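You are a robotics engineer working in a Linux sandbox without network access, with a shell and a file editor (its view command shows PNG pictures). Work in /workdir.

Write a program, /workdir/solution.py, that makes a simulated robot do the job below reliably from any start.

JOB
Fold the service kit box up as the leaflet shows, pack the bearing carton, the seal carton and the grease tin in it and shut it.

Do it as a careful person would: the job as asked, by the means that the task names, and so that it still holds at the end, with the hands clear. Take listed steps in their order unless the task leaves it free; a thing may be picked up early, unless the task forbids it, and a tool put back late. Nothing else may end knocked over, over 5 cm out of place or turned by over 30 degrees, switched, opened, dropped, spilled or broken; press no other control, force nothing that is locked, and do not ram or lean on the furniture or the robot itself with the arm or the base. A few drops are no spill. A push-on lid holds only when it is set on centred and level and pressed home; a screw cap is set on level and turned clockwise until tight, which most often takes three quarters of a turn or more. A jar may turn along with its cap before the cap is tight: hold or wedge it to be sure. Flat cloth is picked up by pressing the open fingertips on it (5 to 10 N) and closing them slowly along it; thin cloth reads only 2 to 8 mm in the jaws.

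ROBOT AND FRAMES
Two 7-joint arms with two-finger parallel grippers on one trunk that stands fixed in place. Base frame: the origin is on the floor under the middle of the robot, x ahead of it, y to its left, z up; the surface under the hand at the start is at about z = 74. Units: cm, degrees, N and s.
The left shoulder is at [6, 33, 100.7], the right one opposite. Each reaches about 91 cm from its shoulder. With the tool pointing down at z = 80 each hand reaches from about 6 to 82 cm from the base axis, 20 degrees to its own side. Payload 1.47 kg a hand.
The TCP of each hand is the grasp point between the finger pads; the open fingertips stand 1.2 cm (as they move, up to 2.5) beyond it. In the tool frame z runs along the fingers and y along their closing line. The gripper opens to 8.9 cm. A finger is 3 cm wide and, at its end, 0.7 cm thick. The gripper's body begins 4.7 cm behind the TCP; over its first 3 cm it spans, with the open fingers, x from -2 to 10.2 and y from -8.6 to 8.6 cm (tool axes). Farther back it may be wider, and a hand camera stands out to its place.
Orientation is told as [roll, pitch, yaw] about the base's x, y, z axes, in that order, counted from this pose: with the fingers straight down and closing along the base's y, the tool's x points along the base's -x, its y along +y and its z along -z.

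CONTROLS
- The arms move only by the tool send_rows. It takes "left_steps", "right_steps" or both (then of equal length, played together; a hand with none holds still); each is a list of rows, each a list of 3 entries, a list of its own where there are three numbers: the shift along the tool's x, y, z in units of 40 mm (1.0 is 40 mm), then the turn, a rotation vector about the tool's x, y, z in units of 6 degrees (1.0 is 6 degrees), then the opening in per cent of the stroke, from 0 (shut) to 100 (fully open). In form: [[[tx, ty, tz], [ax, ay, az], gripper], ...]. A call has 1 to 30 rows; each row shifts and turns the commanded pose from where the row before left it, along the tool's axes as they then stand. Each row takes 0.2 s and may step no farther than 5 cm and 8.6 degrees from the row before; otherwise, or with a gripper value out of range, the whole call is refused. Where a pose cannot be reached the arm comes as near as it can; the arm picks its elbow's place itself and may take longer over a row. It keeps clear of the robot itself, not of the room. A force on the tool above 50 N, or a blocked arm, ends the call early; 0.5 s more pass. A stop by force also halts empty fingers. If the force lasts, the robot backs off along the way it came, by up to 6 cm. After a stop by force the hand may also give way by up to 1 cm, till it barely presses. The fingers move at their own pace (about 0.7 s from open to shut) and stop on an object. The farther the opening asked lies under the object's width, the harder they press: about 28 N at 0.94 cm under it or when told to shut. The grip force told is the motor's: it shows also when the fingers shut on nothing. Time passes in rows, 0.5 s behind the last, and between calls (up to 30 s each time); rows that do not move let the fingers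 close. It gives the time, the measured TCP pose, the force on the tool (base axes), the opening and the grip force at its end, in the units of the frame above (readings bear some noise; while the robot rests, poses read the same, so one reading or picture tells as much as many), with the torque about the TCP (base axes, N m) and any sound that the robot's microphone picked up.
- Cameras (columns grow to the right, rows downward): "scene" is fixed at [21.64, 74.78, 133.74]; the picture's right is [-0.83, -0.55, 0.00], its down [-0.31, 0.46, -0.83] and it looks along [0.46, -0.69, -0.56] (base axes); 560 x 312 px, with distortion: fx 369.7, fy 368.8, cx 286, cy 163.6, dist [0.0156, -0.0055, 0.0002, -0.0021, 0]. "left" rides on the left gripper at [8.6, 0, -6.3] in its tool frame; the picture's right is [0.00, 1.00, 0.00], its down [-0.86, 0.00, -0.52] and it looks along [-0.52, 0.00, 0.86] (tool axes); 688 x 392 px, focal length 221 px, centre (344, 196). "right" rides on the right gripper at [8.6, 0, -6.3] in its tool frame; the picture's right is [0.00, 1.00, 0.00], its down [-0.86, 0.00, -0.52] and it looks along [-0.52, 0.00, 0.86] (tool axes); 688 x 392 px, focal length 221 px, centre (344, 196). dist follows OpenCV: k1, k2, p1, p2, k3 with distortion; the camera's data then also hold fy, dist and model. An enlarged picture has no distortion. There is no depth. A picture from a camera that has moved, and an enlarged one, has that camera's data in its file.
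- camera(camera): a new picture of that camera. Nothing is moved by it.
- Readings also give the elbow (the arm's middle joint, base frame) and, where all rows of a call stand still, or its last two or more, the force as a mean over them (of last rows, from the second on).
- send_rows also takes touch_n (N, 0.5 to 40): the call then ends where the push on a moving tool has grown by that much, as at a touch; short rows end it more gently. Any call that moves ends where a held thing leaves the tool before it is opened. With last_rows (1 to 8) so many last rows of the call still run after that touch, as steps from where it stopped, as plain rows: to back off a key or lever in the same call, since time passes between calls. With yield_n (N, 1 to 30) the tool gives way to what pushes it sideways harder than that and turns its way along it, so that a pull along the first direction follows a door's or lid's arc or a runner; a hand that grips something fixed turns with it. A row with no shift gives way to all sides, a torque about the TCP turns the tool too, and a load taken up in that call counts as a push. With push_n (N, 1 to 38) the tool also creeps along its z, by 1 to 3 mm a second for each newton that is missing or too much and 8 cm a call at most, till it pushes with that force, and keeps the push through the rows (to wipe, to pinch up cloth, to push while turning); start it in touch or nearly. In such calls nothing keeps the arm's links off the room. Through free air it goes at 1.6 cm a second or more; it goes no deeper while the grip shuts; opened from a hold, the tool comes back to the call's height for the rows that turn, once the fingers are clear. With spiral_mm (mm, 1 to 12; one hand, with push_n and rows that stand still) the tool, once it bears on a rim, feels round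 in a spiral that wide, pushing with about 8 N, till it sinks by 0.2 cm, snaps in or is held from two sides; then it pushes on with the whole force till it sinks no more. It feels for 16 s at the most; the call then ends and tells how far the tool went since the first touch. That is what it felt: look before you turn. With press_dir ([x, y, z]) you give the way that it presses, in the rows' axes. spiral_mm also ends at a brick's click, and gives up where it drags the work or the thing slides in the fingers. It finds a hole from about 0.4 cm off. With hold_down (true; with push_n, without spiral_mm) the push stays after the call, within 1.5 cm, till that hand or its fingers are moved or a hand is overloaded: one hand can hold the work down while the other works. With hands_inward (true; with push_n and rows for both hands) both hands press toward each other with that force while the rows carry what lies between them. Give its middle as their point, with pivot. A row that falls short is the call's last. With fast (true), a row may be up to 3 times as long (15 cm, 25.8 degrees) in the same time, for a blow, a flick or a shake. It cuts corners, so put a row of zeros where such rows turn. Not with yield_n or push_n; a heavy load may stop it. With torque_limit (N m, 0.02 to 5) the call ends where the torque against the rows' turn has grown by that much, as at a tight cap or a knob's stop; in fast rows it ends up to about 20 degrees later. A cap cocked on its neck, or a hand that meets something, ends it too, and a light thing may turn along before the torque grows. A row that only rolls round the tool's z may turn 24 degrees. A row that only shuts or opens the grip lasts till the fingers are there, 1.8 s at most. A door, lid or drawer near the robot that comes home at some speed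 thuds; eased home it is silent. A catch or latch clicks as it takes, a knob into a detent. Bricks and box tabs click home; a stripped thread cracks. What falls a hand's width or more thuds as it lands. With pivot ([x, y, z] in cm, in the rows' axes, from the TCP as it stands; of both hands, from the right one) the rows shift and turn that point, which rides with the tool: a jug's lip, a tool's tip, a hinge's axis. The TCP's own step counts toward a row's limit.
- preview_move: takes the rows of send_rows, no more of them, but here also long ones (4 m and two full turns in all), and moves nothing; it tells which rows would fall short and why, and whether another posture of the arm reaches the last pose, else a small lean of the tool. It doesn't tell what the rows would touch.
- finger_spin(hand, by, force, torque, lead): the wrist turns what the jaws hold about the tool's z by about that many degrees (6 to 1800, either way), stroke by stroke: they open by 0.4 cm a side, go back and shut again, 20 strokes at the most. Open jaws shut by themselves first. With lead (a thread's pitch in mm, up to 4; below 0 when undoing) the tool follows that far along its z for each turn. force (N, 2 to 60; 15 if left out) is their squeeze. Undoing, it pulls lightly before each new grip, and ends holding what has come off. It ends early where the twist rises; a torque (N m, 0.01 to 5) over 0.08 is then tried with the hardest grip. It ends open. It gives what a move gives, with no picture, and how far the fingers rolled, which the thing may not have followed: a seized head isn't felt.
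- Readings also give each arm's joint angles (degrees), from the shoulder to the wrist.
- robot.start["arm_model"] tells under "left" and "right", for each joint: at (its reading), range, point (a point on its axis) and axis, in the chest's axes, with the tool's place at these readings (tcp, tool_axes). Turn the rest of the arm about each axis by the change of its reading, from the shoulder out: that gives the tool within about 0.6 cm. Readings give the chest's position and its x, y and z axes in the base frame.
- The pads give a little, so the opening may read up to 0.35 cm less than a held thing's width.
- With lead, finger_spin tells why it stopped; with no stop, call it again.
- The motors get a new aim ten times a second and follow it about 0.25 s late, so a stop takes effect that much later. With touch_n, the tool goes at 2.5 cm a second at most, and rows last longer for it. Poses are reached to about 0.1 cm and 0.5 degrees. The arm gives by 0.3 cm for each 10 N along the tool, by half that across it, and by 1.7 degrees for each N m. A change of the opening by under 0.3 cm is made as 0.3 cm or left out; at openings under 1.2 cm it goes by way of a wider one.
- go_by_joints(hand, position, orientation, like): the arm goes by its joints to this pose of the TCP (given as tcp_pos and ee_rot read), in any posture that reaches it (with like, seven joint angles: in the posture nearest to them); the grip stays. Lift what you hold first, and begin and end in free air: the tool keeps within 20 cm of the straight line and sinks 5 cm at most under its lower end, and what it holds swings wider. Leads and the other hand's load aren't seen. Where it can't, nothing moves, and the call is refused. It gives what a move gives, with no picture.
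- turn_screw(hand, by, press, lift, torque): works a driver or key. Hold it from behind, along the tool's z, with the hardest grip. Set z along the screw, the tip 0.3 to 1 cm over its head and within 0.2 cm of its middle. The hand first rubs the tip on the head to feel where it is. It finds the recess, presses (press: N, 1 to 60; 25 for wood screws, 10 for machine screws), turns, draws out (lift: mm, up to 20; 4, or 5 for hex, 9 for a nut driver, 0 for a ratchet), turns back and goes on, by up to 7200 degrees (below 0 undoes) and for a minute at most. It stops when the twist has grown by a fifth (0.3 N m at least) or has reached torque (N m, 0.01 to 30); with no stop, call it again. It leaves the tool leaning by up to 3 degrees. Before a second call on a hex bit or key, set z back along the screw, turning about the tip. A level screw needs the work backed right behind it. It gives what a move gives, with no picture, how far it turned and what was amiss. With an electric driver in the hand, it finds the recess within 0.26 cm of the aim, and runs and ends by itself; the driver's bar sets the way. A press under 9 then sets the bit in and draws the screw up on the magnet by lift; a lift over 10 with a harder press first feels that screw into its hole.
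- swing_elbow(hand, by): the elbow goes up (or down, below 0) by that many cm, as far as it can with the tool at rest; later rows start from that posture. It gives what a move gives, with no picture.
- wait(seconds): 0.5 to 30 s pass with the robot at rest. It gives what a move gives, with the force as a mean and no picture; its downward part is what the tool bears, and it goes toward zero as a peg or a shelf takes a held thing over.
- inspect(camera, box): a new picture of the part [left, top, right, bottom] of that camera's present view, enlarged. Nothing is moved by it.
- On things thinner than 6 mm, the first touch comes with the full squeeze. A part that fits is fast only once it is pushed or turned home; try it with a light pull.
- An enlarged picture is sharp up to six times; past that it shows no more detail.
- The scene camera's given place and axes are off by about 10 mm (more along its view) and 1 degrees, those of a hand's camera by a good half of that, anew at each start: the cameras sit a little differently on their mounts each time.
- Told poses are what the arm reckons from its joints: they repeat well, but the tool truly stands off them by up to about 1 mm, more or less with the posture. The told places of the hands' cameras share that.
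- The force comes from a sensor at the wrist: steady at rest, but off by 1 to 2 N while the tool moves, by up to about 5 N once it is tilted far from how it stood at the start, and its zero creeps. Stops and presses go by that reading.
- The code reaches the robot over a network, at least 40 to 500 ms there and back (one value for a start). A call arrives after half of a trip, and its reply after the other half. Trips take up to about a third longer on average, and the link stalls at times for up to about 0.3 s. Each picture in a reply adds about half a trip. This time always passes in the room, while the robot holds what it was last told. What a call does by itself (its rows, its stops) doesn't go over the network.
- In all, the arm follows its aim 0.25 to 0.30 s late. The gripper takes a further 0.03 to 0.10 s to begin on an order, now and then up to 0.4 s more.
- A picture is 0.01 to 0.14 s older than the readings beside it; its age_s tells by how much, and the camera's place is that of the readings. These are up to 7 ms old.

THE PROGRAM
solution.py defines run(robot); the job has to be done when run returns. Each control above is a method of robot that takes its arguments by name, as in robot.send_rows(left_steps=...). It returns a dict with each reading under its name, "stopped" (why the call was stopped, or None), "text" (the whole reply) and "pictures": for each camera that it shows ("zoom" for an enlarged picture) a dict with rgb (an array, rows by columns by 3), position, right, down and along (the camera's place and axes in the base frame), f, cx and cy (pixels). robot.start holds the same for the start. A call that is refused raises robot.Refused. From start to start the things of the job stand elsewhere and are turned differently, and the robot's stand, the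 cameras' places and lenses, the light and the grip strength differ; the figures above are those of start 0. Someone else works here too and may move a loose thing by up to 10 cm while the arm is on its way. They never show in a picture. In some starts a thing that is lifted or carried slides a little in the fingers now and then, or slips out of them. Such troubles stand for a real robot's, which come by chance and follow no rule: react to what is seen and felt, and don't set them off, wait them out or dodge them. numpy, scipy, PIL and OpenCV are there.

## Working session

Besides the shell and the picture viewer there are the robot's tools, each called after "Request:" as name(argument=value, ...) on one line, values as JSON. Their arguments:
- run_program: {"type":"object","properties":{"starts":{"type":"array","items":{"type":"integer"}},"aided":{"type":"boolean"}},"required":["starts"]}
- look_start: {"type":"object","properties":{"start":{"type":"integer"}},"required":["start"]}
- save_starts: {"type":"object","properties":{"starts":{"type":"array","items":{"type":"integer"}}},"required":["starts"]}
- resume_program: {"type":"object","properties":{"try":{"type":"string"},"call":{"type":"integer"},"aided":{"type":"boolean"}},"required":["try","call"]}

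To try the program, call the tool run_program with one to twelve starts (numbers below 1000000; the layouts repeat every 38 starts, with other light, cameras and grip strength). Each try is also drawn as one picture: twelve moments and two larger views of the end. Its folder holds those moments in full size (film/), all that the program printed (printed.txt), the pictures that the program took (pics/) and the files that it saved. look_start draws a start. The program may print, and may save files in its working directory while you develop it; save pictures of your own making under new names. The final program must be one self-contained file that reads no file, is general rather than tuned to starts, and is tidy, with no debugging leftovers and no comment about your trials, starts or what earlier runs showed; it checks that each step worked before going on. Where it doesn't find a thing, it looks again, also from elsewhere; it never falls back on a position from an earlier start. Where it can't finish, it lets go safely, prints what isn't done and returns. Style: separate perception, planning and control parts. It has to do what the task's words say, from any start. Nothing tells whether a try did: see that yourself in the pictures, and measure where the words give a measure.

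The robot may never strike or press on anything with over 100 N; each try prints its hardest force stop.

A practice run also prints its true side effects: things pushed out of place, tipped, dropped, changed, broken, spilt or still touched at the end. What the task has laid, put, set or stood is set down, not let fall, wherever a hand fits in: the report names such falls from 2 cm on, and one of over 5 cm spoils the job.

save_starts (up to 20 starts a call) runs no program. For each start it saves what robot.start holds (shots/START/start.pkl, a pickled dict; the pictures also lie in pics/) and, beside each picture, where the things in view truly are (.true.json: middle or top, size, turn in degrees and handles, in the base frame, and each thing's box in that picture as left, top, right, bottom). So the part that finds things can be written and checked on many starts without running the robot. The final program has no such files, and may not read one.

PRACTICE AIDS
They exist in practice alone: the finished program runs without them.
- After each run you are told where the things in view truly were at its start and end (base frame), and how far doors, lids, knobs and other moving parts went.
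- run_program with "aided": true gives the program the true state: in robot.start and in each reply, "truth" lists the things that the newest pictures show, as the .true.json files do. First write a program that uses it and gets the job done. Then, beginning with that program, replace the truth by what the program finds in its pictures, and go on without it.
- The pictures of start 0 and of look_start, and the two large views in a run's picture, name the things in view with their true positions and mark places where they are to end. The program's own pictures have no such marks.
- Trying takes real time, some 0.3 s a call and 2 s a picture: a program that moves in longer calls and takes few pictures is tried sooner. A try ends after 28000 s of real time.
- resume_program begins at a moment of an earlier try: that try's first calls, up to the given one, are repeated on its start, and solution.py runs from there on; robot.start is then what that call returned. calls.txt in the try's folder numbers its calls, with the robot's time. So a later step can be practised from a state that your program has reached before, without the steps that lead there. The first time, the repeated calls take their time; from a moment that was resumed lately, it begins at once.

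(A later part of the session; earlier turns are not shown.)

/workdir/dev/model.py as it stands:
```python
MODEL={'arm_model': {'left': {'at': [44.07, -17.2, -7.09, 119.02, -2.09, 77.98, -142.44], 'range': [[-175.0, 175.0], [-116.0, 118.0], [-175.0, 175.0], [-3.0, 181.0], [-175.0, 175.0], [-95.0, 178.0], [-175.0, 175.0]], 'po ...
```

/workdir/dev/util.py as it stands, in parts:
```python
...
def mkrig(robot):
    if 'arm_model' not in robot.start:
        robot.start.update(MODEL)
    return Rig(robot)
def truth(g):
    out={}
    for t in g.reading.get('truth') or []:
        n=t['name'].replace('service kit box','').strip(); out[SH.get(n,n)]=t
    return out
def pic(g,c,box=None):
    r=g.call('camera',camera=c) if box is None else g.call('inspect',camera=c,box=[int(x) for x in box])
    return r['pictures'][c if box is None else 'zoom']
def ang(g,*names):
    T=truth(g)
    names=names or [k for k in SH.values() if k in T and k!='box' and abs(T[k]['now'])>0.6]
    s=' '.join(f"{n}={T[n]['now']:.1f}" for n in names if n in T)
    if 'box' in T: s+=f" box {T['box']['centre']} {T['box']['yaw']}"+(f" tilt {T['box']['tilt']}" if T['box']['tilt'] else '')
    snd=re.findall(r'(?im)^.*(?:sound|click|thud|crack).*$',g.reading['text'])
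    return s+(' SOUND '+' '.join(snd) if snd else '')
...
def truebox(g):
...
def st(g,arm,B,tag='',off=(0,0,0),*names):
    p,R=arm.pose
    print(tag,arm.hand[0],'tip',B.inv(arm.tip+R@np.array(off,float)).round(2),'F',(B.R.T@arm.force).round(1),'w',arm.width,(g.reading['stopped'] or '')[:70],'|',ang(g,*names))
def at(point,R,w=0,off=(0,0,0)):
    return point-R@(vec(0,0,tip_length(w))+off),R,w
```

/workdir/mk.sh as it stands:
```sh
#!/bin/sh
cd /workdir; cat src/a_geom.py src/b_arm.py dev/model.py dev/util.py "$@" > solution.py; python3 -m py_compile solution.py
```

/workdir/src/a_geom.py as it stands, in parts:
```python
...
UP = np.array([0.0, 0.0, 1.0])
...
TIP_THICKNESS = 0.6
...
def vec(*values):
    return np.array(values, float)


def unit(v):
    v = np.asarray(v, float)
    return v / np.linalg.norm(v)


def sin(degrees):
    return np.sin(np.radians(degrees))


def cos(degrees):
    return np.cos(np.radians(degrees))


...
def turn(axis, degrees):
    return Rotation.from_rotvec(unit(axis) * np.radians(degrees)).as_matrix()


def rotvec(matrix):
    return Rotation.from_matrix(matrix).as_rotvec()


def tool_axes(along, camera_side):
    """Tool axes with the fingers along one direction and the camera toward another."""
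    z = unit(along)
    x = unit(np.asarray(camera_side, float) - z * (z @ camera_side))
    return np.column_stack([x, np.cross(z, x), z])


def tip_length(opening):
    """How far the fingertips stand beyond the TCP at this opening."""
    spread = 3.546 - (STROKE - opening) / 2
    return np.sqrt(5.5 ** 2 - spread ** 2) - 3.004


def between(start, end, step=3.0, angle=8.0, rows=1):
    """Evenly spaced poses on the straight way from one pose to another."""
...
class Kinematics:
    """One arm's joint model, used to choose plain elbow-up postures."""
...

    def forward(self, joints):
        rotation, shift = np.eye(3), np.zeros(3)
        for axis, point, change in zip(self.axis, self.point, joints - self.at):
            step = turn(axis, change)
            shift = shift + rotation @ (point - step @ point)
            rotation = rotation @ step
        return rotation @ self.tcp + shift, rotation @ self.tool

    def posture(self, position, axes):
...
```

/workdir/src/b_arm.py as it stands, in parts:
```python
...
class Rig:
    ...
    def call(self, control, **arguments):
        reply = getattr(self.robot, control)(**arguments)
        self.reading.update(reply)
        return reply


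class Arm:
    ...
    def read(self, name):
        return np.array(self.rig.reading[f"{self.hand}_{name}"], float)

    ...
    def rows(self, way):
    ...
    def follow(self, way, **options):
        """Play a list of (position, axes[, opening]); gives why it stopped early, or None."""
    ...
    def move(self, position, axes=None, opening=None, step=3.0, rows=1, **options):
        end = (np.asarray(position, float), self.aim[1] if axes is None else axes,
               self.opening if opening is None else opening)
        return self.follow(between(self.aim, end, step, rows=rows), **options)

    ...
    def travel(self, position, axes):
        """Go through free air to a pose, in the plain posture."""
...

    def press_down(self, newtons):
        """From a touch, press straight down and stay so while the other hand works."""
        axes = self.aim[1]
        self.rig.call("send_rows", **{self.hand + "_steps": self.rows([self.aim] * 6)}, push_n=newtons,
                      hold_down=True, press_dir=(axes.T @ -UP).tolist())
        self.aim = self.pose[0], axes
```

Request:
run_program(starts=[33])

```text
start 33: the program ran to its end; ended at 93 s after 65 calls; force stops 0; side effects: none; picture: runs/022_start33/film.png
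truly, at the start (base frame, cm): service kit box middle [53.2, -4.5, 74.1], turned -7.0 degrees; bearing carton middle [48.8, -34.0, 74.8], turned 114.0 degrees; service kit box inside top [53.3, -4.3, 74.3], turned -7.0 degrees; seal carton middle [58.8, -47.4, 74.8], turned 176.0 degrees; grease tin middle [73.7, 26.6, 74.9], turned 94.0 degrees; service kit box left back ear middle [43.5, 6.8, 74.1], turned to 0.0 degrees (shut 90.0, open 0.0); service kit box left lid wing middle [45.5, 16.5, 74.1], turned to 0.0 degrees (shut 90.0, open 0.0); service kit box left side middle [42.3, -3.1, 74.1], turned to 0.0 degrees (shut 90.0, open 0.0); service kit box back wall middle [54.4, 5.6, 74.1], turned to -0.0 degrees (shut 90.0, open 0.0); service kit box lid middle [55.6, 15.0, 74.1], turned to 0.0 degrees (shut 90.0, open 0.0); service kit box left front ear middle [41.1, -13.2, 74.1], turned to 0.0 degrees (shut 90.0, open 0.0); service kit box inner wall middle [51.5, -18.9, 74.1], turned to 0.0 degrees (shut 90.0, open 0.0); service kit box wall top middle [51.8, -16.7, 74.1], turned to 0.0 degrees (shut 90.0, open 0.0); service kit box front wall middle [52.1, -14.5, 74.1], turned to -0.0 degrees (shut 90.0, open 0.0); service kit box lid flap middle [56.6, 24.1, 74.1], turned to 0.0 degrees (shut 90.0, open 0.0); service kit box right lid wing middle [65.7, 14.1, 74.1], turned to 0.0 degrees (shut 90.0, open 0.0)
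truly, at the end (base frame, cm): service kit box middle [53.2, -4.5, 74.2], turned -7.0 degrees; bearing carton middle [48.8, -34.0, 74.8], turned 114.0 degrees; service kit box inside top [53.3, -4.3, 74.3], turned -7.0 degrees; seal carton middle [58.8, -47.4, 74.8], turned 176.0 degrees; grease tin middle [73.7, 26.6, 74.9], turned 94.0 degrees; service kit box inner wall middle [51.5, -18.9, 74.1], turned to 0.0 degrees (shut 90.0, open 0.0); service kit box wall top middle [51.8, -16.7, 74.1], turned to 0.0 degrees (shut 90.0, open 0.0); service kit box front wall middle [52.1, -14.5, 74.1], turned to -0.0 degrees (shut 90.0, open 0.0); service kit box left front ear middle [41.1, -13.2, 74.2], turned to 0.0 degrees (shut 90.0, open 0.0); service kit box right front ear middle [63.0, -15.9, 74.2], turned to 0.0 degrees (shut 90.0, open 0.0); service kit box left side middle [42.3, -3.1, 74.2], turned to 0.0 degrees (shut 90.0, open 0.0); service kit box right side middle [64.2, -5.8, 74.2], turned to 0.0 degrees (shut 90.0, open 0.0); service kit box back wall middle [54.4, 5.6, 74.1], turned to -0.0 degrees (shut 90.0, open 0.0); service kit box left back ear middle [43.5, 6.8, 74.2], turned to 0.0 degrees (shut 90.0, open 0.0); service kit box right back ear middle [65.4, 4.2, 74.2], turned to 0.0 degrees (shut 90.0, open 0.0); service kit box left lid wing middle [45.5, 16.5, 74.1], turned to 0.0 degrees (shut 90.0, open 0.0)
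truly, parts that move: service kit box left back ear turns from 90 (shut) to 0 (open) degrees: 0 at the start, 0 to 0 on the way, 0 at the end; service kit box left lid wing turns from 90 (shut) to 0 (open) degrees: 0 at the start, 0 to 0 on the way, 0 at the end; service kit box left side turns from 90 (shut) to 0 (open) degrees: 0 at the start, 0 to 0 on the way, 0 at the end; service kit box back wall turns from 90 (shut) to 0 (open) degrees: -0 at the start, -0 to -0 on the way, -0 at the end; service kit box lid turns from 90 (shut) to 0 (open) degrees: 0 at the start, 0 to 0 on the way, 0 at the end; service kit box left front ear turns from 90 (shut) to 0 (open) degrees: 0 at the start, 0 to 0 on the way, 0 at the end; service kit box inner wall turns from 90 (shut) to 0 (open) degrees: 0 at the start, 0 to 0 on the way, 0 at the end; service kit box wall top turns from 90 (shut) to 0 (open) degrees: 0 at the start, 0 to 0 on the way, 0 at the end
```

```bash
cd /workdir; cat > tools/fitc.py <<'EOF'
import pickle,sys,numpy as np
exec(open('src/a_geom.py').read()); exec(open('dev/model.py').read())
K=Kinematics(MODEL['arm_model']['right'],np.array(MODEL['chest position']),MODEL['chest axes'])
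D=pickle.load(open('runs/022_start33/comp.pkl','rb'))
def jac(q):
    p,R=K.forward(q); J=np.zeros((6,7))
    for i in range(7):
        d=np.zeros(7); d[i]=0.01; p2,R2=K.forward(q+d); J[:3,i]=(p2-p)/np.radians(.01)/100; J[3:,i]=rotvec(R2@R.T)/np.radians(.01)
    return J
A=[];Y=[]
for q,dp,dr,F,T,R in D:
    J=jac(q); w=np.r_[F,T]; cols=[J[:,i]*(J[:,i]@w) for i in range(7)]
    z=R[:,2]; cols+= [np.r_[z*(z@F),0,0,0],np.r_[F-z*(z@F),0,0,0],np.r_[0,0,0,T]]
    S=np.array([100,100,100,15,15,15])
    A.append(np.array(cols).T*S[:,None]); Y.append(np.r_[dp/100,dr]*S)
A=np.vstack(A);Y=np.concatenate(Y)
from scipy.optimize import nnls
x,_=nnls(A,Y); print(1/np.maximum(x,1e-9)); r=(A@x-Y).reshape(-1,6); print(r.std(0),np.abs(r).max(0))
x0=np.r_[1/np.array([1500,1500,1000,1000,1000,800,800.]),3e-4,1.5e-4,.03]; r=(A@x0-Y).reshape(-1,6); print(r.std(0),np.abs(r).max(0))
for k in range(0,12): print(D[k][3].round(1),D[k][4].round(2),D[k][1].round(2),np.degrees(D[k][2]).round(2))
EOF
python3 tools/fitc.py
```

```text
[7.03186109e+02 9.50403256e+02 1.39542567e+03 9.33632890e+02
 1.00000000e+09 9.25819588e+02 2.02917828e+02 3.70866298e+03
 5.29938866e+03 3.55394859e+01]
[0.070427   0.0440404  0.06214535 0.01997903 0.01406032 0.01219429] [0.1719632  0.12936411 0.13687303 0.0623214  0.03893846 0.03445405]
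[0.08633008 0.07128017 0.10421991 0.03088142 0.02589452 0.01515473] [0.3205406  0.21743812 0.35566948 0.0779769  0.13886778 0.03957804]
[-1.4 -1.3 19.4] [-0.04  0.36  0.03] [0.4  0.08 0.97] [ 0.1 -0.2  0. ]
[-3.6 -2.  37.5] [-0.02  0.67  0.02] [0.78 0.17 1.87] [ 0.2 -0.3  0. ]
[-8.4 -3.3 36.5] [-0.05  0.55  0.02] [0.4  0.08 1.67] [ 0.1 -0.1  0. ]
[ 2.2 -1.  38.4] [-0.01  0.58  0.03] [1.25 0.28 2.08] [ 0.3 -0.9  0. ]
[ -0.3 -10.1  36.6] [-0.22  0.6   0.18] [ 0.88 -0.3   1.87] [-0.2 -0.5 -0.1]
[-5.1  6.2 37. ] [ 0.17  0.68 -0.14] [0.66 0.64 1.87] [ 0.6 -0.3  0.1]
[-0.4 -0.9 12.5] [-0.05  0.08  0.02] [0.32 0.06 0.99] [ 0.1 -0.6 -0. ]
[-2.2 -0.9 23.8] [-0.09  0.15  0.  ] [0.7  0.13 1.89] [ 0.1 -1.1 -0. ]
[-6.5 -1.1 23.9] [-0.1   0.26  0.  ] [0.32 0.06 1.69] [ 0.1 -0.6 -0. ]
[ 7.4  0.1 21.9] [-0.03 -0.09  0.  ] [1.13 0.22 2.11] [ 0.2 -2.1 -0. ]
[-1.  -5.7 23.7] [-0.02  0.13  0.12] [ 0.77 -0.36  1.91] [ 0.  -1.2 -0. ]
[-1.8  4.4 23.2] [-0.07  0.15 -0.14] [0.59 0.62 1.91] [ 0.2 -1.2  0.1]
```

```bash
cd /workdir; python3 - <<'EOF'
s=open('src/a_geom.py').read()
s=s.replace('''    def forward(self, joints):
        rotation, shift = np.eye(3), np.zeros(3)
        for axis, point, change in zip(self.axis, self.point, joints - self.at):
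            step = turn(axis, change)
            shift = shift + rotation @ (point - step @ point)
            rotation = rotation @ step
        return rotation @ self.tcp + shift, rotation @ self.tool
''','''    def chain(self, joints):
        """The tool's pose, and a point on each joint's axis with that axis."""
        rotation, shift, hinges = np.eye(3), np.zeros(3), []
        for axis, point, change in zip(self.axis, self.point, joints - self.at):
            hinges.append((rotation @ point + shift, rotation @ axis))
            step = turn(axis, change)
            shift = shift + rotation @ (point - step @ point)
            rotation = rotation @ step
        return rotation @ self.tcp + shift, rotation @ self.tool, hinges

    def forward(self, joints):
        return self.chain(joints)[:2]

    def give(self, joints, force, torque):
        """Shift (cm) and turn (rad) of the tool under a force (N) and a torque (N m)."""
        tcp, axes, hinges = self.chain(joints)
        jacobian = np.array([np.concatenate([np.cross(a, tcp - p) / 100, a]) for p, a in hinges]).T
        motion = jacobian @ jacobian.T @ np.concatenate([force, torque]) / 950
        along = axes[:, 2] * (axes[:, 2] @ force)
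        return 100 * motion[:3] + 0.027 * along + 0.019 * (force - along), motion[3:] + 0.028 * torque
''')
open('src/a_geom.py','w').write(s)
s=open('src/b_arm.py').read()
s=s[:s.index('    def press_down')]+'''    def loaded(self, pose, force, point):
        """What to ask for so that the tool stands at a pose while a force bears on a point of it."""
        shift, spin = self.model.give(self.read("joint angles"), force, np.cross(point - pose[0], force) / 100)
        return (pose[0] - shift, Rotation.from_rotvec(-spin).as_matrix() @ pose[1]) + tuple(pose[2:])

    def touch(self, by, newtons=3.0, step=0.2):
        """Move until something is felt; tells whether it was."""
        return self.shift(by, step=step, touch_n=newtons) is not None

    def press_down(self, newtons, point):
        """From a touch, press straight down and stay so while the other hand works."""
        pose = self.pose
        goal = self.loaded(pose, newtons * UP, point)
        self.follow(between(self.aim, goal, rows=4))
        way = unit(goal[0] - pose[0])
        self.rig.call("send_rows", **{self.hand + "_steps": self.rows([self.aim] * 2)},
                      push_n=-newtons * way[2], hold_down=True, press_dir=(self.aim[1].T @ way).tolist())
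        self.aim = self.pose
'''
open('src/b_arm.py','w').write(s)
EOF
cat > dev/prim.py <<'EOF'
class Crease:
    """Cross-section through a level crease: s runs inward from it, z up from the table."""
    def __init__(s,o,n,cam,L):
        s.o=np.array(o,float); s.n=unit(n); e=np.cross(UP,s.n); s.e=e if e@np.array(cam,float)>0 else -e; s.L=L
    def D(s,q): return s.n*q[0]+UP*q[1]
    def P(s,q): return s.o+s.D(q)
    def R(s,tau): return tool_axes(-s.n*sin(tau)-UP*cos(tau),s.e)
    def on(s,phi,r,out=0.15): return vec(-r*cos(phi)-out*sin(phi),0.15+r*sin(phi)-out*cos(phi))
    def grip(s,q,tau,w,y):
        """tool pose with the point y (cm inward along the closing line) of the tip line at q"""
        R=s.R(tau); return s.P(np.array(q)-y*vec(cos(tau),-sin(tau)))-R[:,2]*tip_length(w),R,w
    def read(s,arm):
        p,R=arm.pose; w=arm.width; y=R[:,1]*np.sign(R[:,1]@s.n); m=arm.tip-s.o
        A=m-y*w/2; Bq=m+y*w/2; F=arm.force
        return f"A {A@s.n:.2f},{A[2]:.2f} B {Bq@s.n:.2f},{Bq[2]:.2f} tau {np.degrees(np.arcsin(-y[2])):.1f} w {w} g {arm.read('grasp_force')} F {F@s.n:.1f},{F[2]:.1f},{F@s.e:.1f} {(arm.rig.reading['stopped'] or '')[:60]}"
def hover(arm,pose,z=86):
    p=pose[0].copy(); p[2]=max(p[2]+5,z)
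    if arm.aim[0][2]<z-1: arm.shift(UP*(z-arm.aim[0][2]))
    arm.travel(p,pose[1])
def pry(g,arm,getS,top_tau,name,N=34,rest=0):
    S=getS(); L=S.L; w=8.8; t=TIP_THICKNESS
    start=lambda z:S.grip((-L-0.35,z),-1.5,w,-w/2)
    hover(arm,start(0)); pic(g,arm.hand); S=getS()
    arm.move(*start(0.6),rows=4); arm.touch(-UP,step=0.15)
    Bo=vec(-L-0.35+w+t,0.3)
    def at_(tau,ww,n,under,push=0):
        p,R,_=S.grip(Bo,tau,ww,ww/2+t)
        return arm.loaded((p,R,ww-under),n*UP-push*S.n,S.P(Bo))
    way=[at_(-1.5,w,N*k/4,0) for k in (1,2,3,4)]
    w1=w-0.35
    way+=[at_(-1.5,w1,N,0)]+[at_(-1.5,w1,N,0.6,3)]*3
    def width(tau):
        ww=w1
        for _ in range(5):
            z=0.3+(ww+t)*sin(tau)+L*sin(rest); phi=np.degrees(np.arcsin(min(1,(z-0.05)/L))); ww=(Bo[0]+L*cos(phi))/cos(tau)-t
        return ww
    taus=np.arange(0,top_tau+0.1,top_tau/7)
    way+=[at_(x,width(x),N,0.6+0.4*x/top_tau,3) for x in taus]
    arm.follow(way); print(' top',S.read(arm),ang(g,name))
    ww=arm.width
    back=[at_(x,ww,N,0.5) for x in np.linspace(top_tau,3,4)[1:]]+[at_(2,ww,N*0.5,-0.6),at_(2,ww,0,-0.6)]
    arm.follow(back+between(back[-1],(back[-1][0]+UP*2,back[-1][1]),rows=2)); print(' pried',ang(g,name),g.reading['stopped'] or '')
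def hold(g,H,B,u,v,lean,N,z=0.3,cam=None):
    R=B.R@tool_axes(-UP-vec(*lean,0),vec(0,np.sign(lean[1]),0) if cam is None else vec(*cam,0))
    low=vec(-1.5*np.sign(R[2,0]) if abs(R[2,0])>0.02 else 0,0,0)
    hover(H,at(B.P(u,v,0),R,0,low))
    H.move(*at(B.P(u,v,z+0.6),R,0,low),rows=5)
    H.touch(-UP*1.5,step=0.3)
    H.press_down(N,B.P(u,v,z))
def lift(g,arm,getS,name,alpha=15,end=112,Fp=5.7):
    S=getS(); L=S.L; w=5
    hover(arm,S.grip((-L-0.6,0),-alpha,w,-w/2)); pic(g,arm.hand); S=getS(); rest=truth(g)[name]['now']
    cz=TIP_THICKNESS*sin(alpha)
    arm.move(*S.grip((-L-0.5,cz+0.5),-alpha,w,-w/2),rows=4); arm.touch(-UP,step=0.15)
    face=vec(-sin(alpha),cos(alpha)); m=(S.on(rest,L)[1]-cz-0.05)/cos(alpha)
    way=[]; r=L-0.8
    for phi in np.r_[rest,rest,np.arange(rest+3,end,4),end]:
        f=Fp*min(1,(phi-rest+1)/12); k=np.clip((phi-45)/(45-alpha),0,1)
        gam=(alpha+14)*(1-k)+k*(90-phi)
        q=S.on(phi,L)-face*(m*(1-k)+0.8*k) if phi<90-alpha else S.on(phi,r)
        F=f/sin(gam+phi)*(1+k*0.15)
        way.append(arm.loaded(S.grip(q,-alpha,w,-w/2),-S.D((F*cos(gam),F*sin(gam))),S.P(q)))
    for i in range(0,len(way),7):
        arm.follow(way[i:i+7]); print(' lift',S.read(arm),ang(g,name))
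    arm.shift(-S.n*3+UP*1.5,rows=3); print(' lifted',ang(g,name))
def overbend(g,arm,getS,name,end,Fp=5.0):
    S=getS(); L=S.L; r=L-0.6; rest=truth(g)[name]['now']; t=TIP_THICKNESS
    first=S.on(rest,r)-vec(0.9,0)
    arm.shift(UP*3,opening=0,rows=4); arm.move(*S.grip(first+[0,3],0,0,t)); arm.move(*S.grip(first,0,0,t))
    way=[]
    for phi in np.r_[np.arange(rest,end,8),end]:
        F=Fp*(phi-rest)/(end-rest); q=S.on(phi,r)
        way.append(arm.loaded(S.grip(q,0,0,t),-S.D((F*sin(phi),F*cos(phi))),S.P(q)))
    arm.follow(way); print(' over',S.read(arm),ang(g,name))
    arm.follow(way[-2::-2]+[S.grip(first,0,0,t),S.grip(first+[0,3],0,0,t)]); print(' bent',ang(g,name))
def release(H): H.shift(UP*10,rows=4)
EOF
cat > dev/e9.py <<'EOF'
def run(robot):
    g=mkrig(robot); W,H=g.arms['right'],g.arms['left']
    pic(g,'scene'); H.shift(vec(0,22,0))
    def side(k,v=0):
        def f():
            B=truebox(g); return Crease(B.P(9.15*k,v,0),B.D(-k,0,0),B.D(0,-1,0),3.8)
        return f
    pry(g,W,side(-1),9,'LS')
    pry(g,W,side(-1),9,'LS',rest=truth(g)['LS']['now'])
    pry(g,W,side(1),11,'RS')
    pry(g,W,side(1),11,'RS',rest=truth(g)['RS']['now'])
    W.shift(vec(0,-15,10))
    hold(g,H,truebox(g),0,2,(0,0.4),28); st(g,H,truebox(g),'hold')
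    lift(g,W,side(-1,-1),'LS')
    overbend(g,W,side(-1,-1),'LS',148)
    lift(g,W,side(1,-1),'RS',alpha=8)
    overbend(g,W,side(1,-1),'RS',140)
    overbend(g,W,side(1,-1),'RS',152)
EOF
./mk.sh dev/prim.py dev/e9.py
```

```text
(no output)
```

Request:
run_program(starts=[33], aided=true)

```text
start 33: the program ran to its end; ended at 136 s after 71 calls; force stops 3, the hardest at 50 N; side effects: kit box is still touched; picture: runs/023_start33/film.png
truly, at the start (base frame, cm): service kit box middle [53.2, -4.5, 74.1], turned -7.0 degrees; bearing carton middle [48.8, -34.0, 74.8], turned 114.0 degrees; service kit box inside top [53.3, -4.3, 74.3], turned -7.0 degrees; seal carton middle [58.8, -47.4, 74.8], turned 176.0 degrees; grease tin middle [73.7, 26.6, 74.9], turned 94.0 degrees; service kit box left back ear middle [43.5, 6.8, 74.1], turned to 0.0 degrees (shut 90.0, open 0.0); service kit box left lid wing middle [45.5, 16.5, 74.1], turned to 0.0 degrees (shut 90.0, open 0.0); service kit box left side middle [42.3, -3.1, 74.1], turned to 0.0 degrees (shut 90.0, open 0.0); service kit box back wall middle [54.4, 5.6, 74.1], turned to -0.0 degrees (shut 90.0, open 0.0); service kit box lid middle [55.6, 15.0, 74.1], turned to 0.0 degrees (shut 90.0, open 0.0); service kit box left front ear middle [41.1, -13.2, 74.1], turned to 0.0 degrees (shut 90.0, open 0.0); service kit box inner wall middle [51.5, -18.9, 74.1], turned to 0.0 degrees (shut 90.0, open 0.0); service kit box wall top middle [51.8, -16.7, 74.1], turned to 0.0 degrees (shut 90.0, open 0.0); service kit box front wall middle [52.1, -14.5, 74.1], turned to -0.0 degrees (shut 90.0, open 0.0); service kit box lid flap middle [56.6, 24.1, 74.1], turned to 0.0 degrees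 (shut 90.0, open 0.0); service kit box right lid wing middle [65.7, 14.1, 74.1], turned to 0.0 degrees (shut 90.0, open 0.0)
truly, at the end (base frame, cm): service kit box middle [50.1, -4.0, 74.1], turned -8.0 degrees; bearing carton middle [48.8, -34.0, 74.8], turned 114.0 degrees; service kit box inside top [50.1, -3.9, 74.3], turned -8.0 degrees; seal carton middle [58.8, -47.4, 74.8], turned 176.0 degrees; grease tin middle [73.7, 26.6, 74.9], turned 94.0 degrees; service kit box right side middle [61.1, -5.6, 74.2], turned to 0.6 degrees (shut 90.0, open 0.0); service kit box back wall middle [51.5, 6.0, 74.2], turned to 0.0 degrees (shut 90.0, open 0.0); service kit box right front ear middle [59.6, -15.6, 74.2], turned to 0.6 degrees (shut 90.0, open 0.0); service kit box front wall middle [48.7, -14.0, 74.2], turned to 0.0 degrees (shut 90.0, open 0.0); service kit box left side middle [39.2, -2.5, 74.2], turned to 0.0 degrees (shut 90.0, open 0.0); service kit box right back ear middle [62.4, 4.3, 74.2], turned to 1.2 degrees (shut 90.0, open 0.0); service kit box wall top middle [48.4, -16.2, 74.2], turned to -0.0 degrees (shut 90.0, open 0.0); service kit box left back ear middle [40.6, 7.4, 74.2], turned to 0.2 degrees (shut 90.0, open 0.0); service kit box inner wall middle [48.1, -18.4, 74.2], turned to -0.0 degrees (shut 90.0, open 0.0); service kit box left front ear middle [37.8, -12.6, 74.2], turned to 0.1 degrees (shut 90.0, open 0.0); service kit box lid middle [52.8, 15.4, 74.1], turned to -0.0 degrees (shut 90.0, open 0.0)
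truly, parts that move: service kit box left back ear turns from 90 (shut) to 0 (open) degrees: 0 at the start, 0 to 0.2 on the way, 0.2 at the end; service kit box left lid wing turns from 90 (shut) to 0 (open) degrees: 0 at the start, 0 to 0 on the way, 0 at the end; service kit box left side turns from 90 (shut) to 0 (open) degrees: 0 at the start, 0 to 0.1 on the way, 0 at the end; service kit box back wall turns from 90 (shut) to 0 (open) degrees: -0 at the start, -0 to -0 on the way, 0 at the end; service kit box lid turns from 90 (shut) to 0 (open) degrees: 0 at the start, 0 to 0 on the way, -0 at the end; service kit box left front ear turns from 90 (shut) to 0 (open) degrees: 0 at the start, 0 to 0.1 on the way, 0.1 at the end; service kit box inner wall turns from 90 (shut) to 0 (open) degrees: 0 at the start, 0 to 0 on the way, -0 at the end; service kit box wall top turns from 90 (shut) to 0 (open) degrees: 0 at the start, 0 to 0 on the way, -0 at the end
16.7,-1.2  LS=0.0 box [53.5, -4.6, 74.1] -6.0
 pried LS=0.0 box [54.4, -4.6, 74.2] -5.0 
 top A -3.93,0.29 B 3.37,-1.38 tau 12.9 w 7.49 g 9.7 F -5.1,15.3,-4.3  LS=0.0 box [54.6, -4.7, 74.1] -5.0
 pried LS=0.0 box [54.8, -4.7, 74.1] -5.0 stopped in row 3 (right hand): the held thing left the tool; the commanded pose is now the measured one
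 top A -2.68,0.24 B 4.47,-1.45 tau 13.3 w 7.35 g 6.7 F -6.4,13.1,-1.3  RS=-0.0 box [53.4, -4.7, 74.1] -5.0
 pried RS=0.0 box [53.0, -4.6, 74.1] -6.0 stopped in row 3 (right hand): the held thing left the tool; the commanded pose is now the measured one
 top A -2.60,0.27 B 4.60,-1.35 tau 12.7 w 7.38 g 7.1 F -5.1,12.4,-0.9  RS=-0.0 box [51.5, -4.5, 74.1] -7.0
 pried RS=0.0 box [51.2, -4.4, 74.1] -7.0 stopped in row 3 (right hand): the held thing left the tool; the commanded pose is now the measured one
hold l tip [0.   0.65 0.83] F [-1.1  0.7 29. ] w 0.0  | RBE=1.3 box [51.2, -4.5, 74.1] -7.0
 lift A -3.27,1.73 B 1.53,3.05 tau -15.3 w 4.97 g 0.1 F 0.3,-0.3,-0.0  LS=0.1 box [51.2, -4.5, 74.1] -7.0
 lift A -2.38,3.22 B 2.42,4.54 tau -15.3 w 4.97 g 0.0 F 0.4,-0.6,0.1  LS=0.1 box [51.2, -4.5, 74.1] -7.0
 lift A -0.46,3.25 B 4.33,4.57 tau -15.3 w 4.97 g 0.0 F 0.4,-0.4,-0.1  LS=0.1 box [51.2, -4.5, 74.1] -7.0
 lift A 0.86,3.16 B 5.68,4.48 tau -15.3 w 5.0 g 0.1 F 0.6,0.0,0.4  LS=0.1 box [51.2, -4.5, 74.1] -7.0
 lift A 1.28,2.97 B 6.08,4.29 tau -15.3 w 4.97 g 0.0 F 0.1,0.0,-0.0  LS=0.1 box [51.2, -4.5, 74.1] -7.0
 lifted LS=0.1 box [51.2, -4.5, 74.1] -7.0
 over A 2.22,1.77 B 2.22,1.77 tau -0.1 w 0.0 g 21.1 F 0.2,-0.2,-0.1  LS=0.0 box [51.7, -4.5, 74.1] -6.0
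 bent LS=-0.0 box [51.7, -4.5, 74.1] -6.0
 lift A -3.16,1.37 B 1.78,2.11 tau -8.6 w 5.0 g 0.1 F -0.3,-0.3,-0.1  RS=0.1 box [51.6, -4.5, 74.1] -7.0
 lift A -2.36,2.93 B 2.59,3.67 tau -8.5 w 5.0 g 0.0 F 0.0,-0.4,-0.1  RS=0.1 box [51.6, -4.5, 74.1] -7.0
 lift A -0.68,3.11 B 4.27,3.85 tau -8.5 w 5.0 g 0.0 F -0.0,0.1,0.1  RS=0.1 box [51.6, -4.5, 74.2] -7.0
 lift A 0.93,2.72 B 5.84,3.49 tau -8.9 w 4.97 g 0.1 F -3.5,-1.5,0.2  RS=0.1 box [51.6, -4.5, 74.2] -7.0
 lift A 1.45,2.60 B 6.39,3.36 tau -8.7 w 5.0 g 0.0 F -0.4,0.0,1.8  RS=0.1 box [51.6, -4.5, 74.1] -7.0
 lifted RS=0.1 box [51.6, -4.5, 74.2] -7.0
 over A 2.14,1.86 B 2.14,1.86 tau -0.3 w 0.0 g 0.1 F 0.2,-0.2,-0.3  RS=0.3 box [50.8, -4.3, 74.1] -7.0
 bent RS=0.3 box [50.9, -4.3, 74.1] -7.0
 over A 2.42,1.40 B 2.42,1.40 tau -0.5 w 0.0 g 0.1 F -1.4,0.5,-0.2  RS=0.6 box [50.1, -4.0, 74.1] -8.0
 bent RS=0.6 box [50.1, -4.0, 74.1] -8.0
```

```bash
cd /workdir; head -3 runs/023_start33/printed.txt; cat > dev/e10.py <<'EOF'
def run(robot):
    g=mkrig(robot); W,H=g.arms['right'],g.arms['left']
    H.shift(vec(0,22,0))
    S=Crease(vec(50,-25,74),vec(1,0,0),vec(0,-1,0),3.8); t=TIP_THICKNESS
    for w in (8.8,7,5):
        tau=10
        hover(W,S.grip((0,0),tau,w,w/2+t)); W.move(*S.grip((0,0.5),tau,w,w/2+t),rows=4); W.touch(-UP); p0=W.pose; 
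        out=[]
        for N,a in ((10,22),(20,22),(20,17),(20,12),(20,8),(20,4),(20,0),(20,-4),(20,-8)):
            F=S.D((N*sin(a),N*cos(a)))
            W.follow(between(W.aim,W.loaded(p0,F,S.P((0,0))),rows=3)); F=W.force
            out.append(f"[{np.degrees(np.arctan2(F@S.n,F[2]))-tau:.0f}deg {np.linalg.norm(F):.0f}N d{(W.pose[0]-p0[0])@S.n:.2f},{(W.pose[0]-p0[0])[2]:.2f} w{W.width}]")
        print(w,*out)
        W.shift(UP*6,rows=4)
EOF
./mk.sh dev/prim.py dev/e10.py
```

```text
 top A -3.88,0.27 B 3.22,-1.33 tau 12.7 w 7.28 g 9.5 F -5.3,16.7,-1.2  LS=0.0 box [53.5, -4.6, 74.1] -6.0
 pried LS=0.0 box [54.4, -4.6, 74.2] -5.0 
 top A -3.93,0.29 B 3.37,-1.38 tau 12.9 w 7.49 g 9.7 F -5.1,15.3,-4.3  LS=0.0 box [54.6, -4.7, 74.1] -5.0
```

Request:
run_program(starts=[33])

```text
start 33: the program ran to its end; ended at 58 s after 42 calls; force stops 0; side effects: none; picture: runs/024_start33/film.png
truly, at the start (base frame, cm): service kit box middle [53.2, -4.5, 74.1], turned -7.0 degrees; bearing carton middle [48.8, -34.0, 74.8], turned 114.0 degrees; service kit box inside top [53.3, -4.3, 74.3], turned -7.0 degrees; seal carton middle [58.8, -47.4, 74.8], turned 176.0 degrees; grease tin middle [73.7, 26.6, 74.9], turned 94.0 degrees; service kit box left back ear middle [43.5, 6.8, 74.1], turned to 0.0 degrees (shut 90.0, open 0.0); service kit box left lid wing middle [45.5, 16.5, 74.1], turned to 0.0 degrees (shut 90.0, open 0.0); service kit box left side middle [42.3, -3.1, 74.1], turned to 0.0 degrees (shut 90.0, open 0.0); service kit box back wall middle [54.4, 5.6, 74.1], turned to -0.0 degrees (shut 90.0, open 0.0); service kit box lid middle [55.6, 15.0, 74.1], turned to 0.0 degrees (shut 90.0, open 0.0); service kit box left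 front ear middle [41.1, -13.2, 74.1], turned to 0.0 degrees (shut 90.0, open 0.0); service kit box inner wall middle [51.5, -18.9, 74.1], turned to 0.0 degrees (shut 90.0, open 0.0); service kit box wall top middle [51.8, -16.7, 74.1], turned to 0.0 degrees (shut 90.0, open 0.0); service kit box front wall middle [52.1, -14.5, 74.1], turned to -0.0 degrees (shut 90.0, open 0.0); service kit box lid flap middle [56.6, 24.1, 74.1], turned to 0.0 degrees (shut 90.0, open 0.0); service kit box right lid wing middle [65.7, 14.1, 74.1], turned to 0.0 degrees (shut 90.0, open 0.0)
truly, at the end (base frame, cm): service kit box middle [53.2, -4.5, 74.1], turned -7.0 degrees; bearing carton middle [48.8, -34.0, 74.8], turned 114.0 degrees; service kit box inside top [53.3, -4.3, 74.3], turned -7.0 degrees; seal carton middle [58.8, -47.4, 74.8], turned 176.0 degrees; grease tin middle [73.7, 26.6, 74.9], turned 94.0 degrees; service kit box inner wall middle [51.5, -18.9, 74.1], turned to 0.0 degrees (shut 90.0, open 0.0); service kit box wall top middle [51.8, -16.7, 74.1], turned to 0.0 degrees (shut 90.0, open 0.0); service kit box front wall middle [52.1, -14.5, 74.1], turned to -0.0 degrees (shut 90.0, open 0.0); service kit box left front ear middle [41.1, -13.2, 74.1], turned to 0.0 degrees (shut 90.0, open 0.0); service kit box right front ear middle [63.0, -15.9, 74.1], turned to 0.0 degrees (shut 90.0, open 0.0); service kit box left side middle [42.3, -3.1, 74.1], turned to 0.0 degrees (shut 90.0, open 0.0); service kit box right side middle [64.2, -5.8, 74.1], turned to 0.0 degrees (shut 90.0, open 0.0); service kit box back wall middle [54.4, 5.6, 74.1], turned to -0.0 degrees (shut 90.0, open 0.0); service kit box left back ear middle [43.5, 6.8, 74.1], turned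 to 0.0 degrees (shut 90.0, open 0.0); service kit box right back ear middle [65.4, 4.2, 74.1], turned to 0.0 degrees (shut 90.0, open 0.0); service kit box left lid wing middle [45.5, 16.5, 74.1], turned to 0.0 degrees (shut 90.0, open 0.0)
truly, parts that move: service kit box left back ear turns from 90 (shut) to 0 (open) degrees: 0 at the start, 0 to 0 on the way, 0 at the end; service kit box left lid wing turns from 90 (shut) to 0 (open) degrees: 0 at the start, 0 to 0 on the way, 0 at the end; service kit box left side turns from 90 (shut) to 0 (open) degrees: 0 at the start, 0 to 0 on the way, 0 at the end; service kit box back wall turns from 90 (shut) to 0 (open) degrees: -0 at the start, -0 to -0 on the way, -0 at the end; service kit box lid turns from 90 (shut) to 0 (open) degrees: 0 at the start, 0 to 0 on the way, 0 at the end; service kit box left front ear turns from 90 (shut) to 0 (open) degrees: 0 at the start, 0 to 0 on the way, 0 at the end; service kit box inner wall turns from 90 (shut) to 0 (open) degrees: 0 at the start, 0 to 0 on the way, 0 at the end; service kit box wall top turns from 90 (shut) to 0 (open) degrees: 0 at the start, 0 to 0 on the way, 0 at the end
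8.8 [15deg 10N d0.06,-0.02 w8.93] [20deg 18N d0.15,-0.14 w8.96] [21deg 17N d0.17,-0.15 w8.96] [23deg 15N d0.16,-0.21 w8.99] [19deg 14N d0.14,-0.23 w8.99] [15deg 14N d0.18,-0.24 w8.99] [14deg 13N d0.16,-0.22 w8.99] [14deg 12N d0.25,-0.29 w8.99] [14deg 11N d0.29,-0.30 w8.99]
7 [11deg 9N d-0.04,-0.09 w7.1] [19deg 17N d0.05,-0.11 w7.24] [19deg 16N d0.06,-0.18 w7.24] [20deg 15N d0.15,-0.18 w7.24] [21deg 15N d0.16,-0.19 w7.24] [20deg 15N d0.23,-0.23 w7.24] [21deg 13N d0.30,-0.30 w7.24] [20deg 12N d0.33,-0.29 w7.21] [20deg 12N d0.34,-0.29 w7.21]
5 [10deg 9N d0.01,-0.03 w5.08] [17deg 19N d0.10,-0.12 w5.21] [17deg 18N d0.13,-0.15 w5.21] [17deg 17N d0.15,-0.15 w5.21] [18deg 17N d0.24,-0.18 w5.21] [18deg 15N d0.22,-0.19 w5.21] [19deg 15N d0.29,-0.22 w5.21] [19deg 14N d0.32,-0.22 w5.21] [18deg 12N d0.34,-0.21 w5.14]
```

View /workdir/runs/023_start33/film.png

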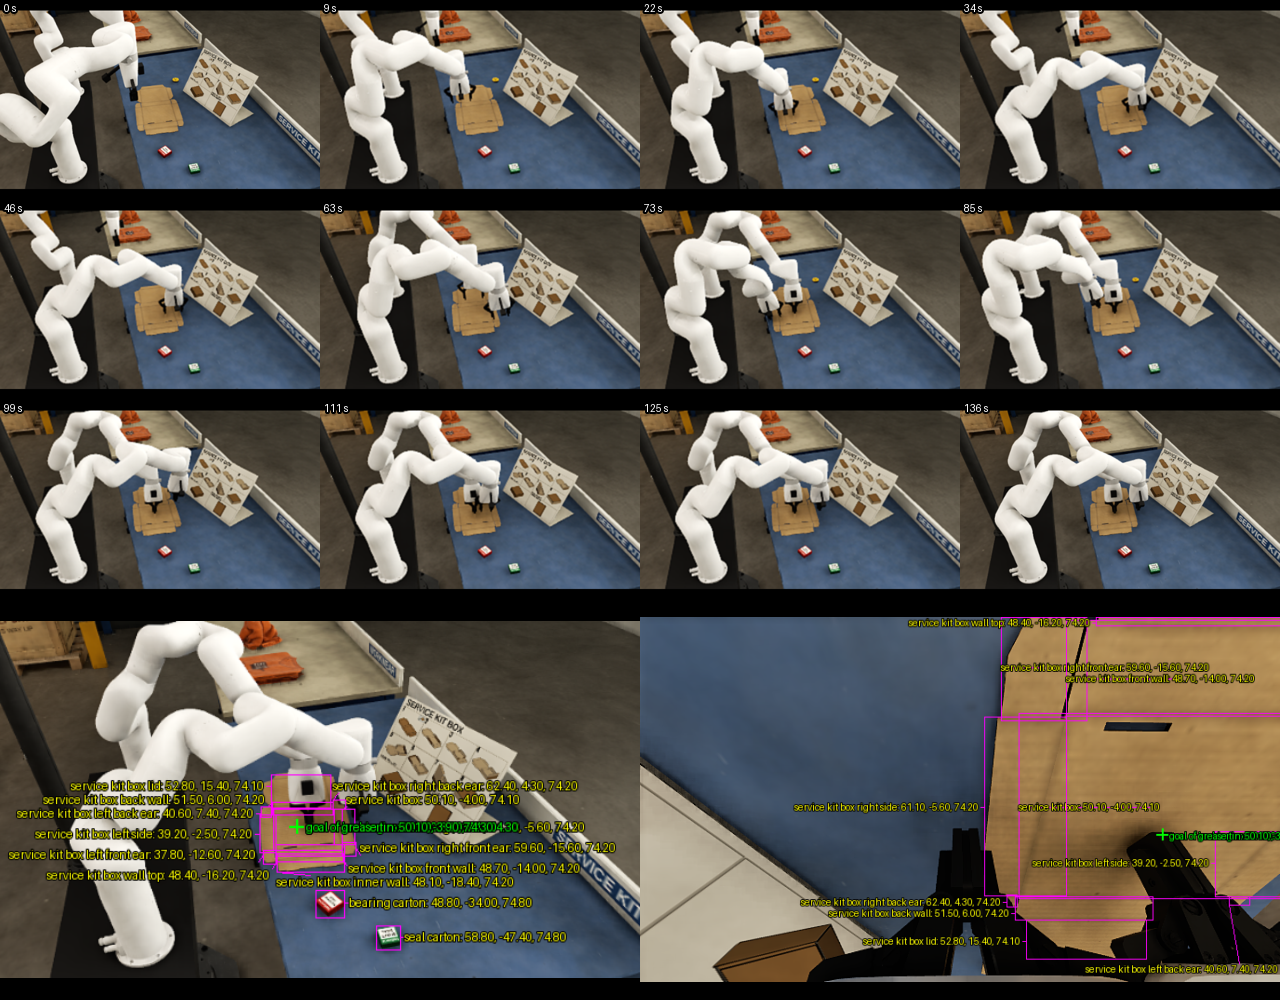

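```bash
cd /workdir; python3 - <<'EOF'
s=open('dev/prim.py').read()
a=s.index('def pry('); b=s.index('def hold(')
s=s[:a]+'''def heave(g,arm,getS,name,end,Fa,Fp,back,high=0.0,alpha=6,verbose=False):
    S=getS(); L=S.L; w=5
    hover(arm,S.grip((-L-0.6,0),-alpha,w,-w/2)); pic(g,arm.hand); S=getS()
    cz=TIP_THICKNESS*sin(alpha)
    arm.move(*S.grip((-L-0.5,cz+0.5),-alpha,w,-w/2),rows=4); arm.touch(-UP,step=0.15); F0=arm.force
    def pose(q,F): return arm.loaded(S.grip(q,-alpha,w,-w/2),-S.D(F),S.P(q))
    arm.follow(between(arm.aim,pose((-L,cz+0.02),(Fa,-0.5)),rows=5)); print(' edge',S.read(arm))
    push=-(arm.force-F0)@S.n
    ds=(arm.tip-S.o)@S.n-arm.width/2*cos(alpha)+L
    S.o=S.o+S.n*ds
    def arc(phi):
        f=Fp*min(1,phi/10)
        q=S.on(phi,L,0.15-cz-0.02-high)-vec(0,high)
        return pose(q,Fa*vec(cos(phi),-sin(phi))+f*vec(sin(phi),cos(phi)))
    n=int(max(12,end*L/57/1.0))
    way=[arc(x) for x in end*np.linspace(0,1,n+1)[1:]**1.3]
    for i in range(0,n,5 if verbose else 30):
        arm.follow(way[i:i+(5 if verbose else 30)]); print(' heave',S.read(arm),ang(g,name))
    way=[arc(x) for x in np.linspace(end,back,8)[1:]]
    arm.follow(way+between(way[-1],(way[-1][0]-S.n*2.5,way[-1][1]),rows=3)); print(' heaved',ang(g,name))
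'''+s[b:]
s=s.replace("def release(H): H.shift(UP*10,rows=4)","def release(H): H.shift(UP*2,rows=6); H.shift(UP*8)")
open('dev/prim.py','w').write(s)
EOF
cat > dev/e9.py <<'EOF'
def run(robot):
    g=mkrig(robot); W,H=g.arms['right'],g.arms['left']
    pic(g,'scene')
    def side(k,v=0,L=3.8,d=1):
        def f():
            B=truebox(g); return Crease(B.P(9.15*k,v,0),B.D(-k*d,0,0),B.D(0,-1,0),L)
        return f
    hold(g,H,truebox(g),11.7,0.5,(0,0.35),25); st(g,H,truebox(g),'hold')
    heave(g,W,side(1,0,22.1,-1),'RS',38,6,1.2,15,verbose=True)
    W.shift(vec(0,-15,6)); release(H); print(ang(g))
    hold(g,H,truebox(g),-11.7,0.5,(0,0.35),25); st(g,H,truebox(g),'hold')
    heave(g,W,side(-1,0,22.0,-1),'LS',38,6,1.2,15,high=0.8,verbose=True)
    W.shift(vec(0,-15,6)); release(H); print(ang(g))
    hold(g,H,truebox(g),3,3.5,(0,0.4),30); st(g,H,truebox(g),'hold')
    lift(g,W,side(-1,-2),'LS')
    overbend(g,W,side(-1,-2),'LS',148)
    W.shift(vec(0,-15,6)); release(H)
    hold(g,H,truebox(g),-3,3.5,(0,0.4),30); st(g,H,truebox(g),'hold')
    lift(g,W,side(1,-2),'RS',alpha=8)
    overbend(g,W,side(1,-2),'RS',140)
    overbend(g,W,side(1,-2),'RS',152)
EOF
./mk.sh dev/prim.py dev/e9.py
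```

```text
(no output)
```

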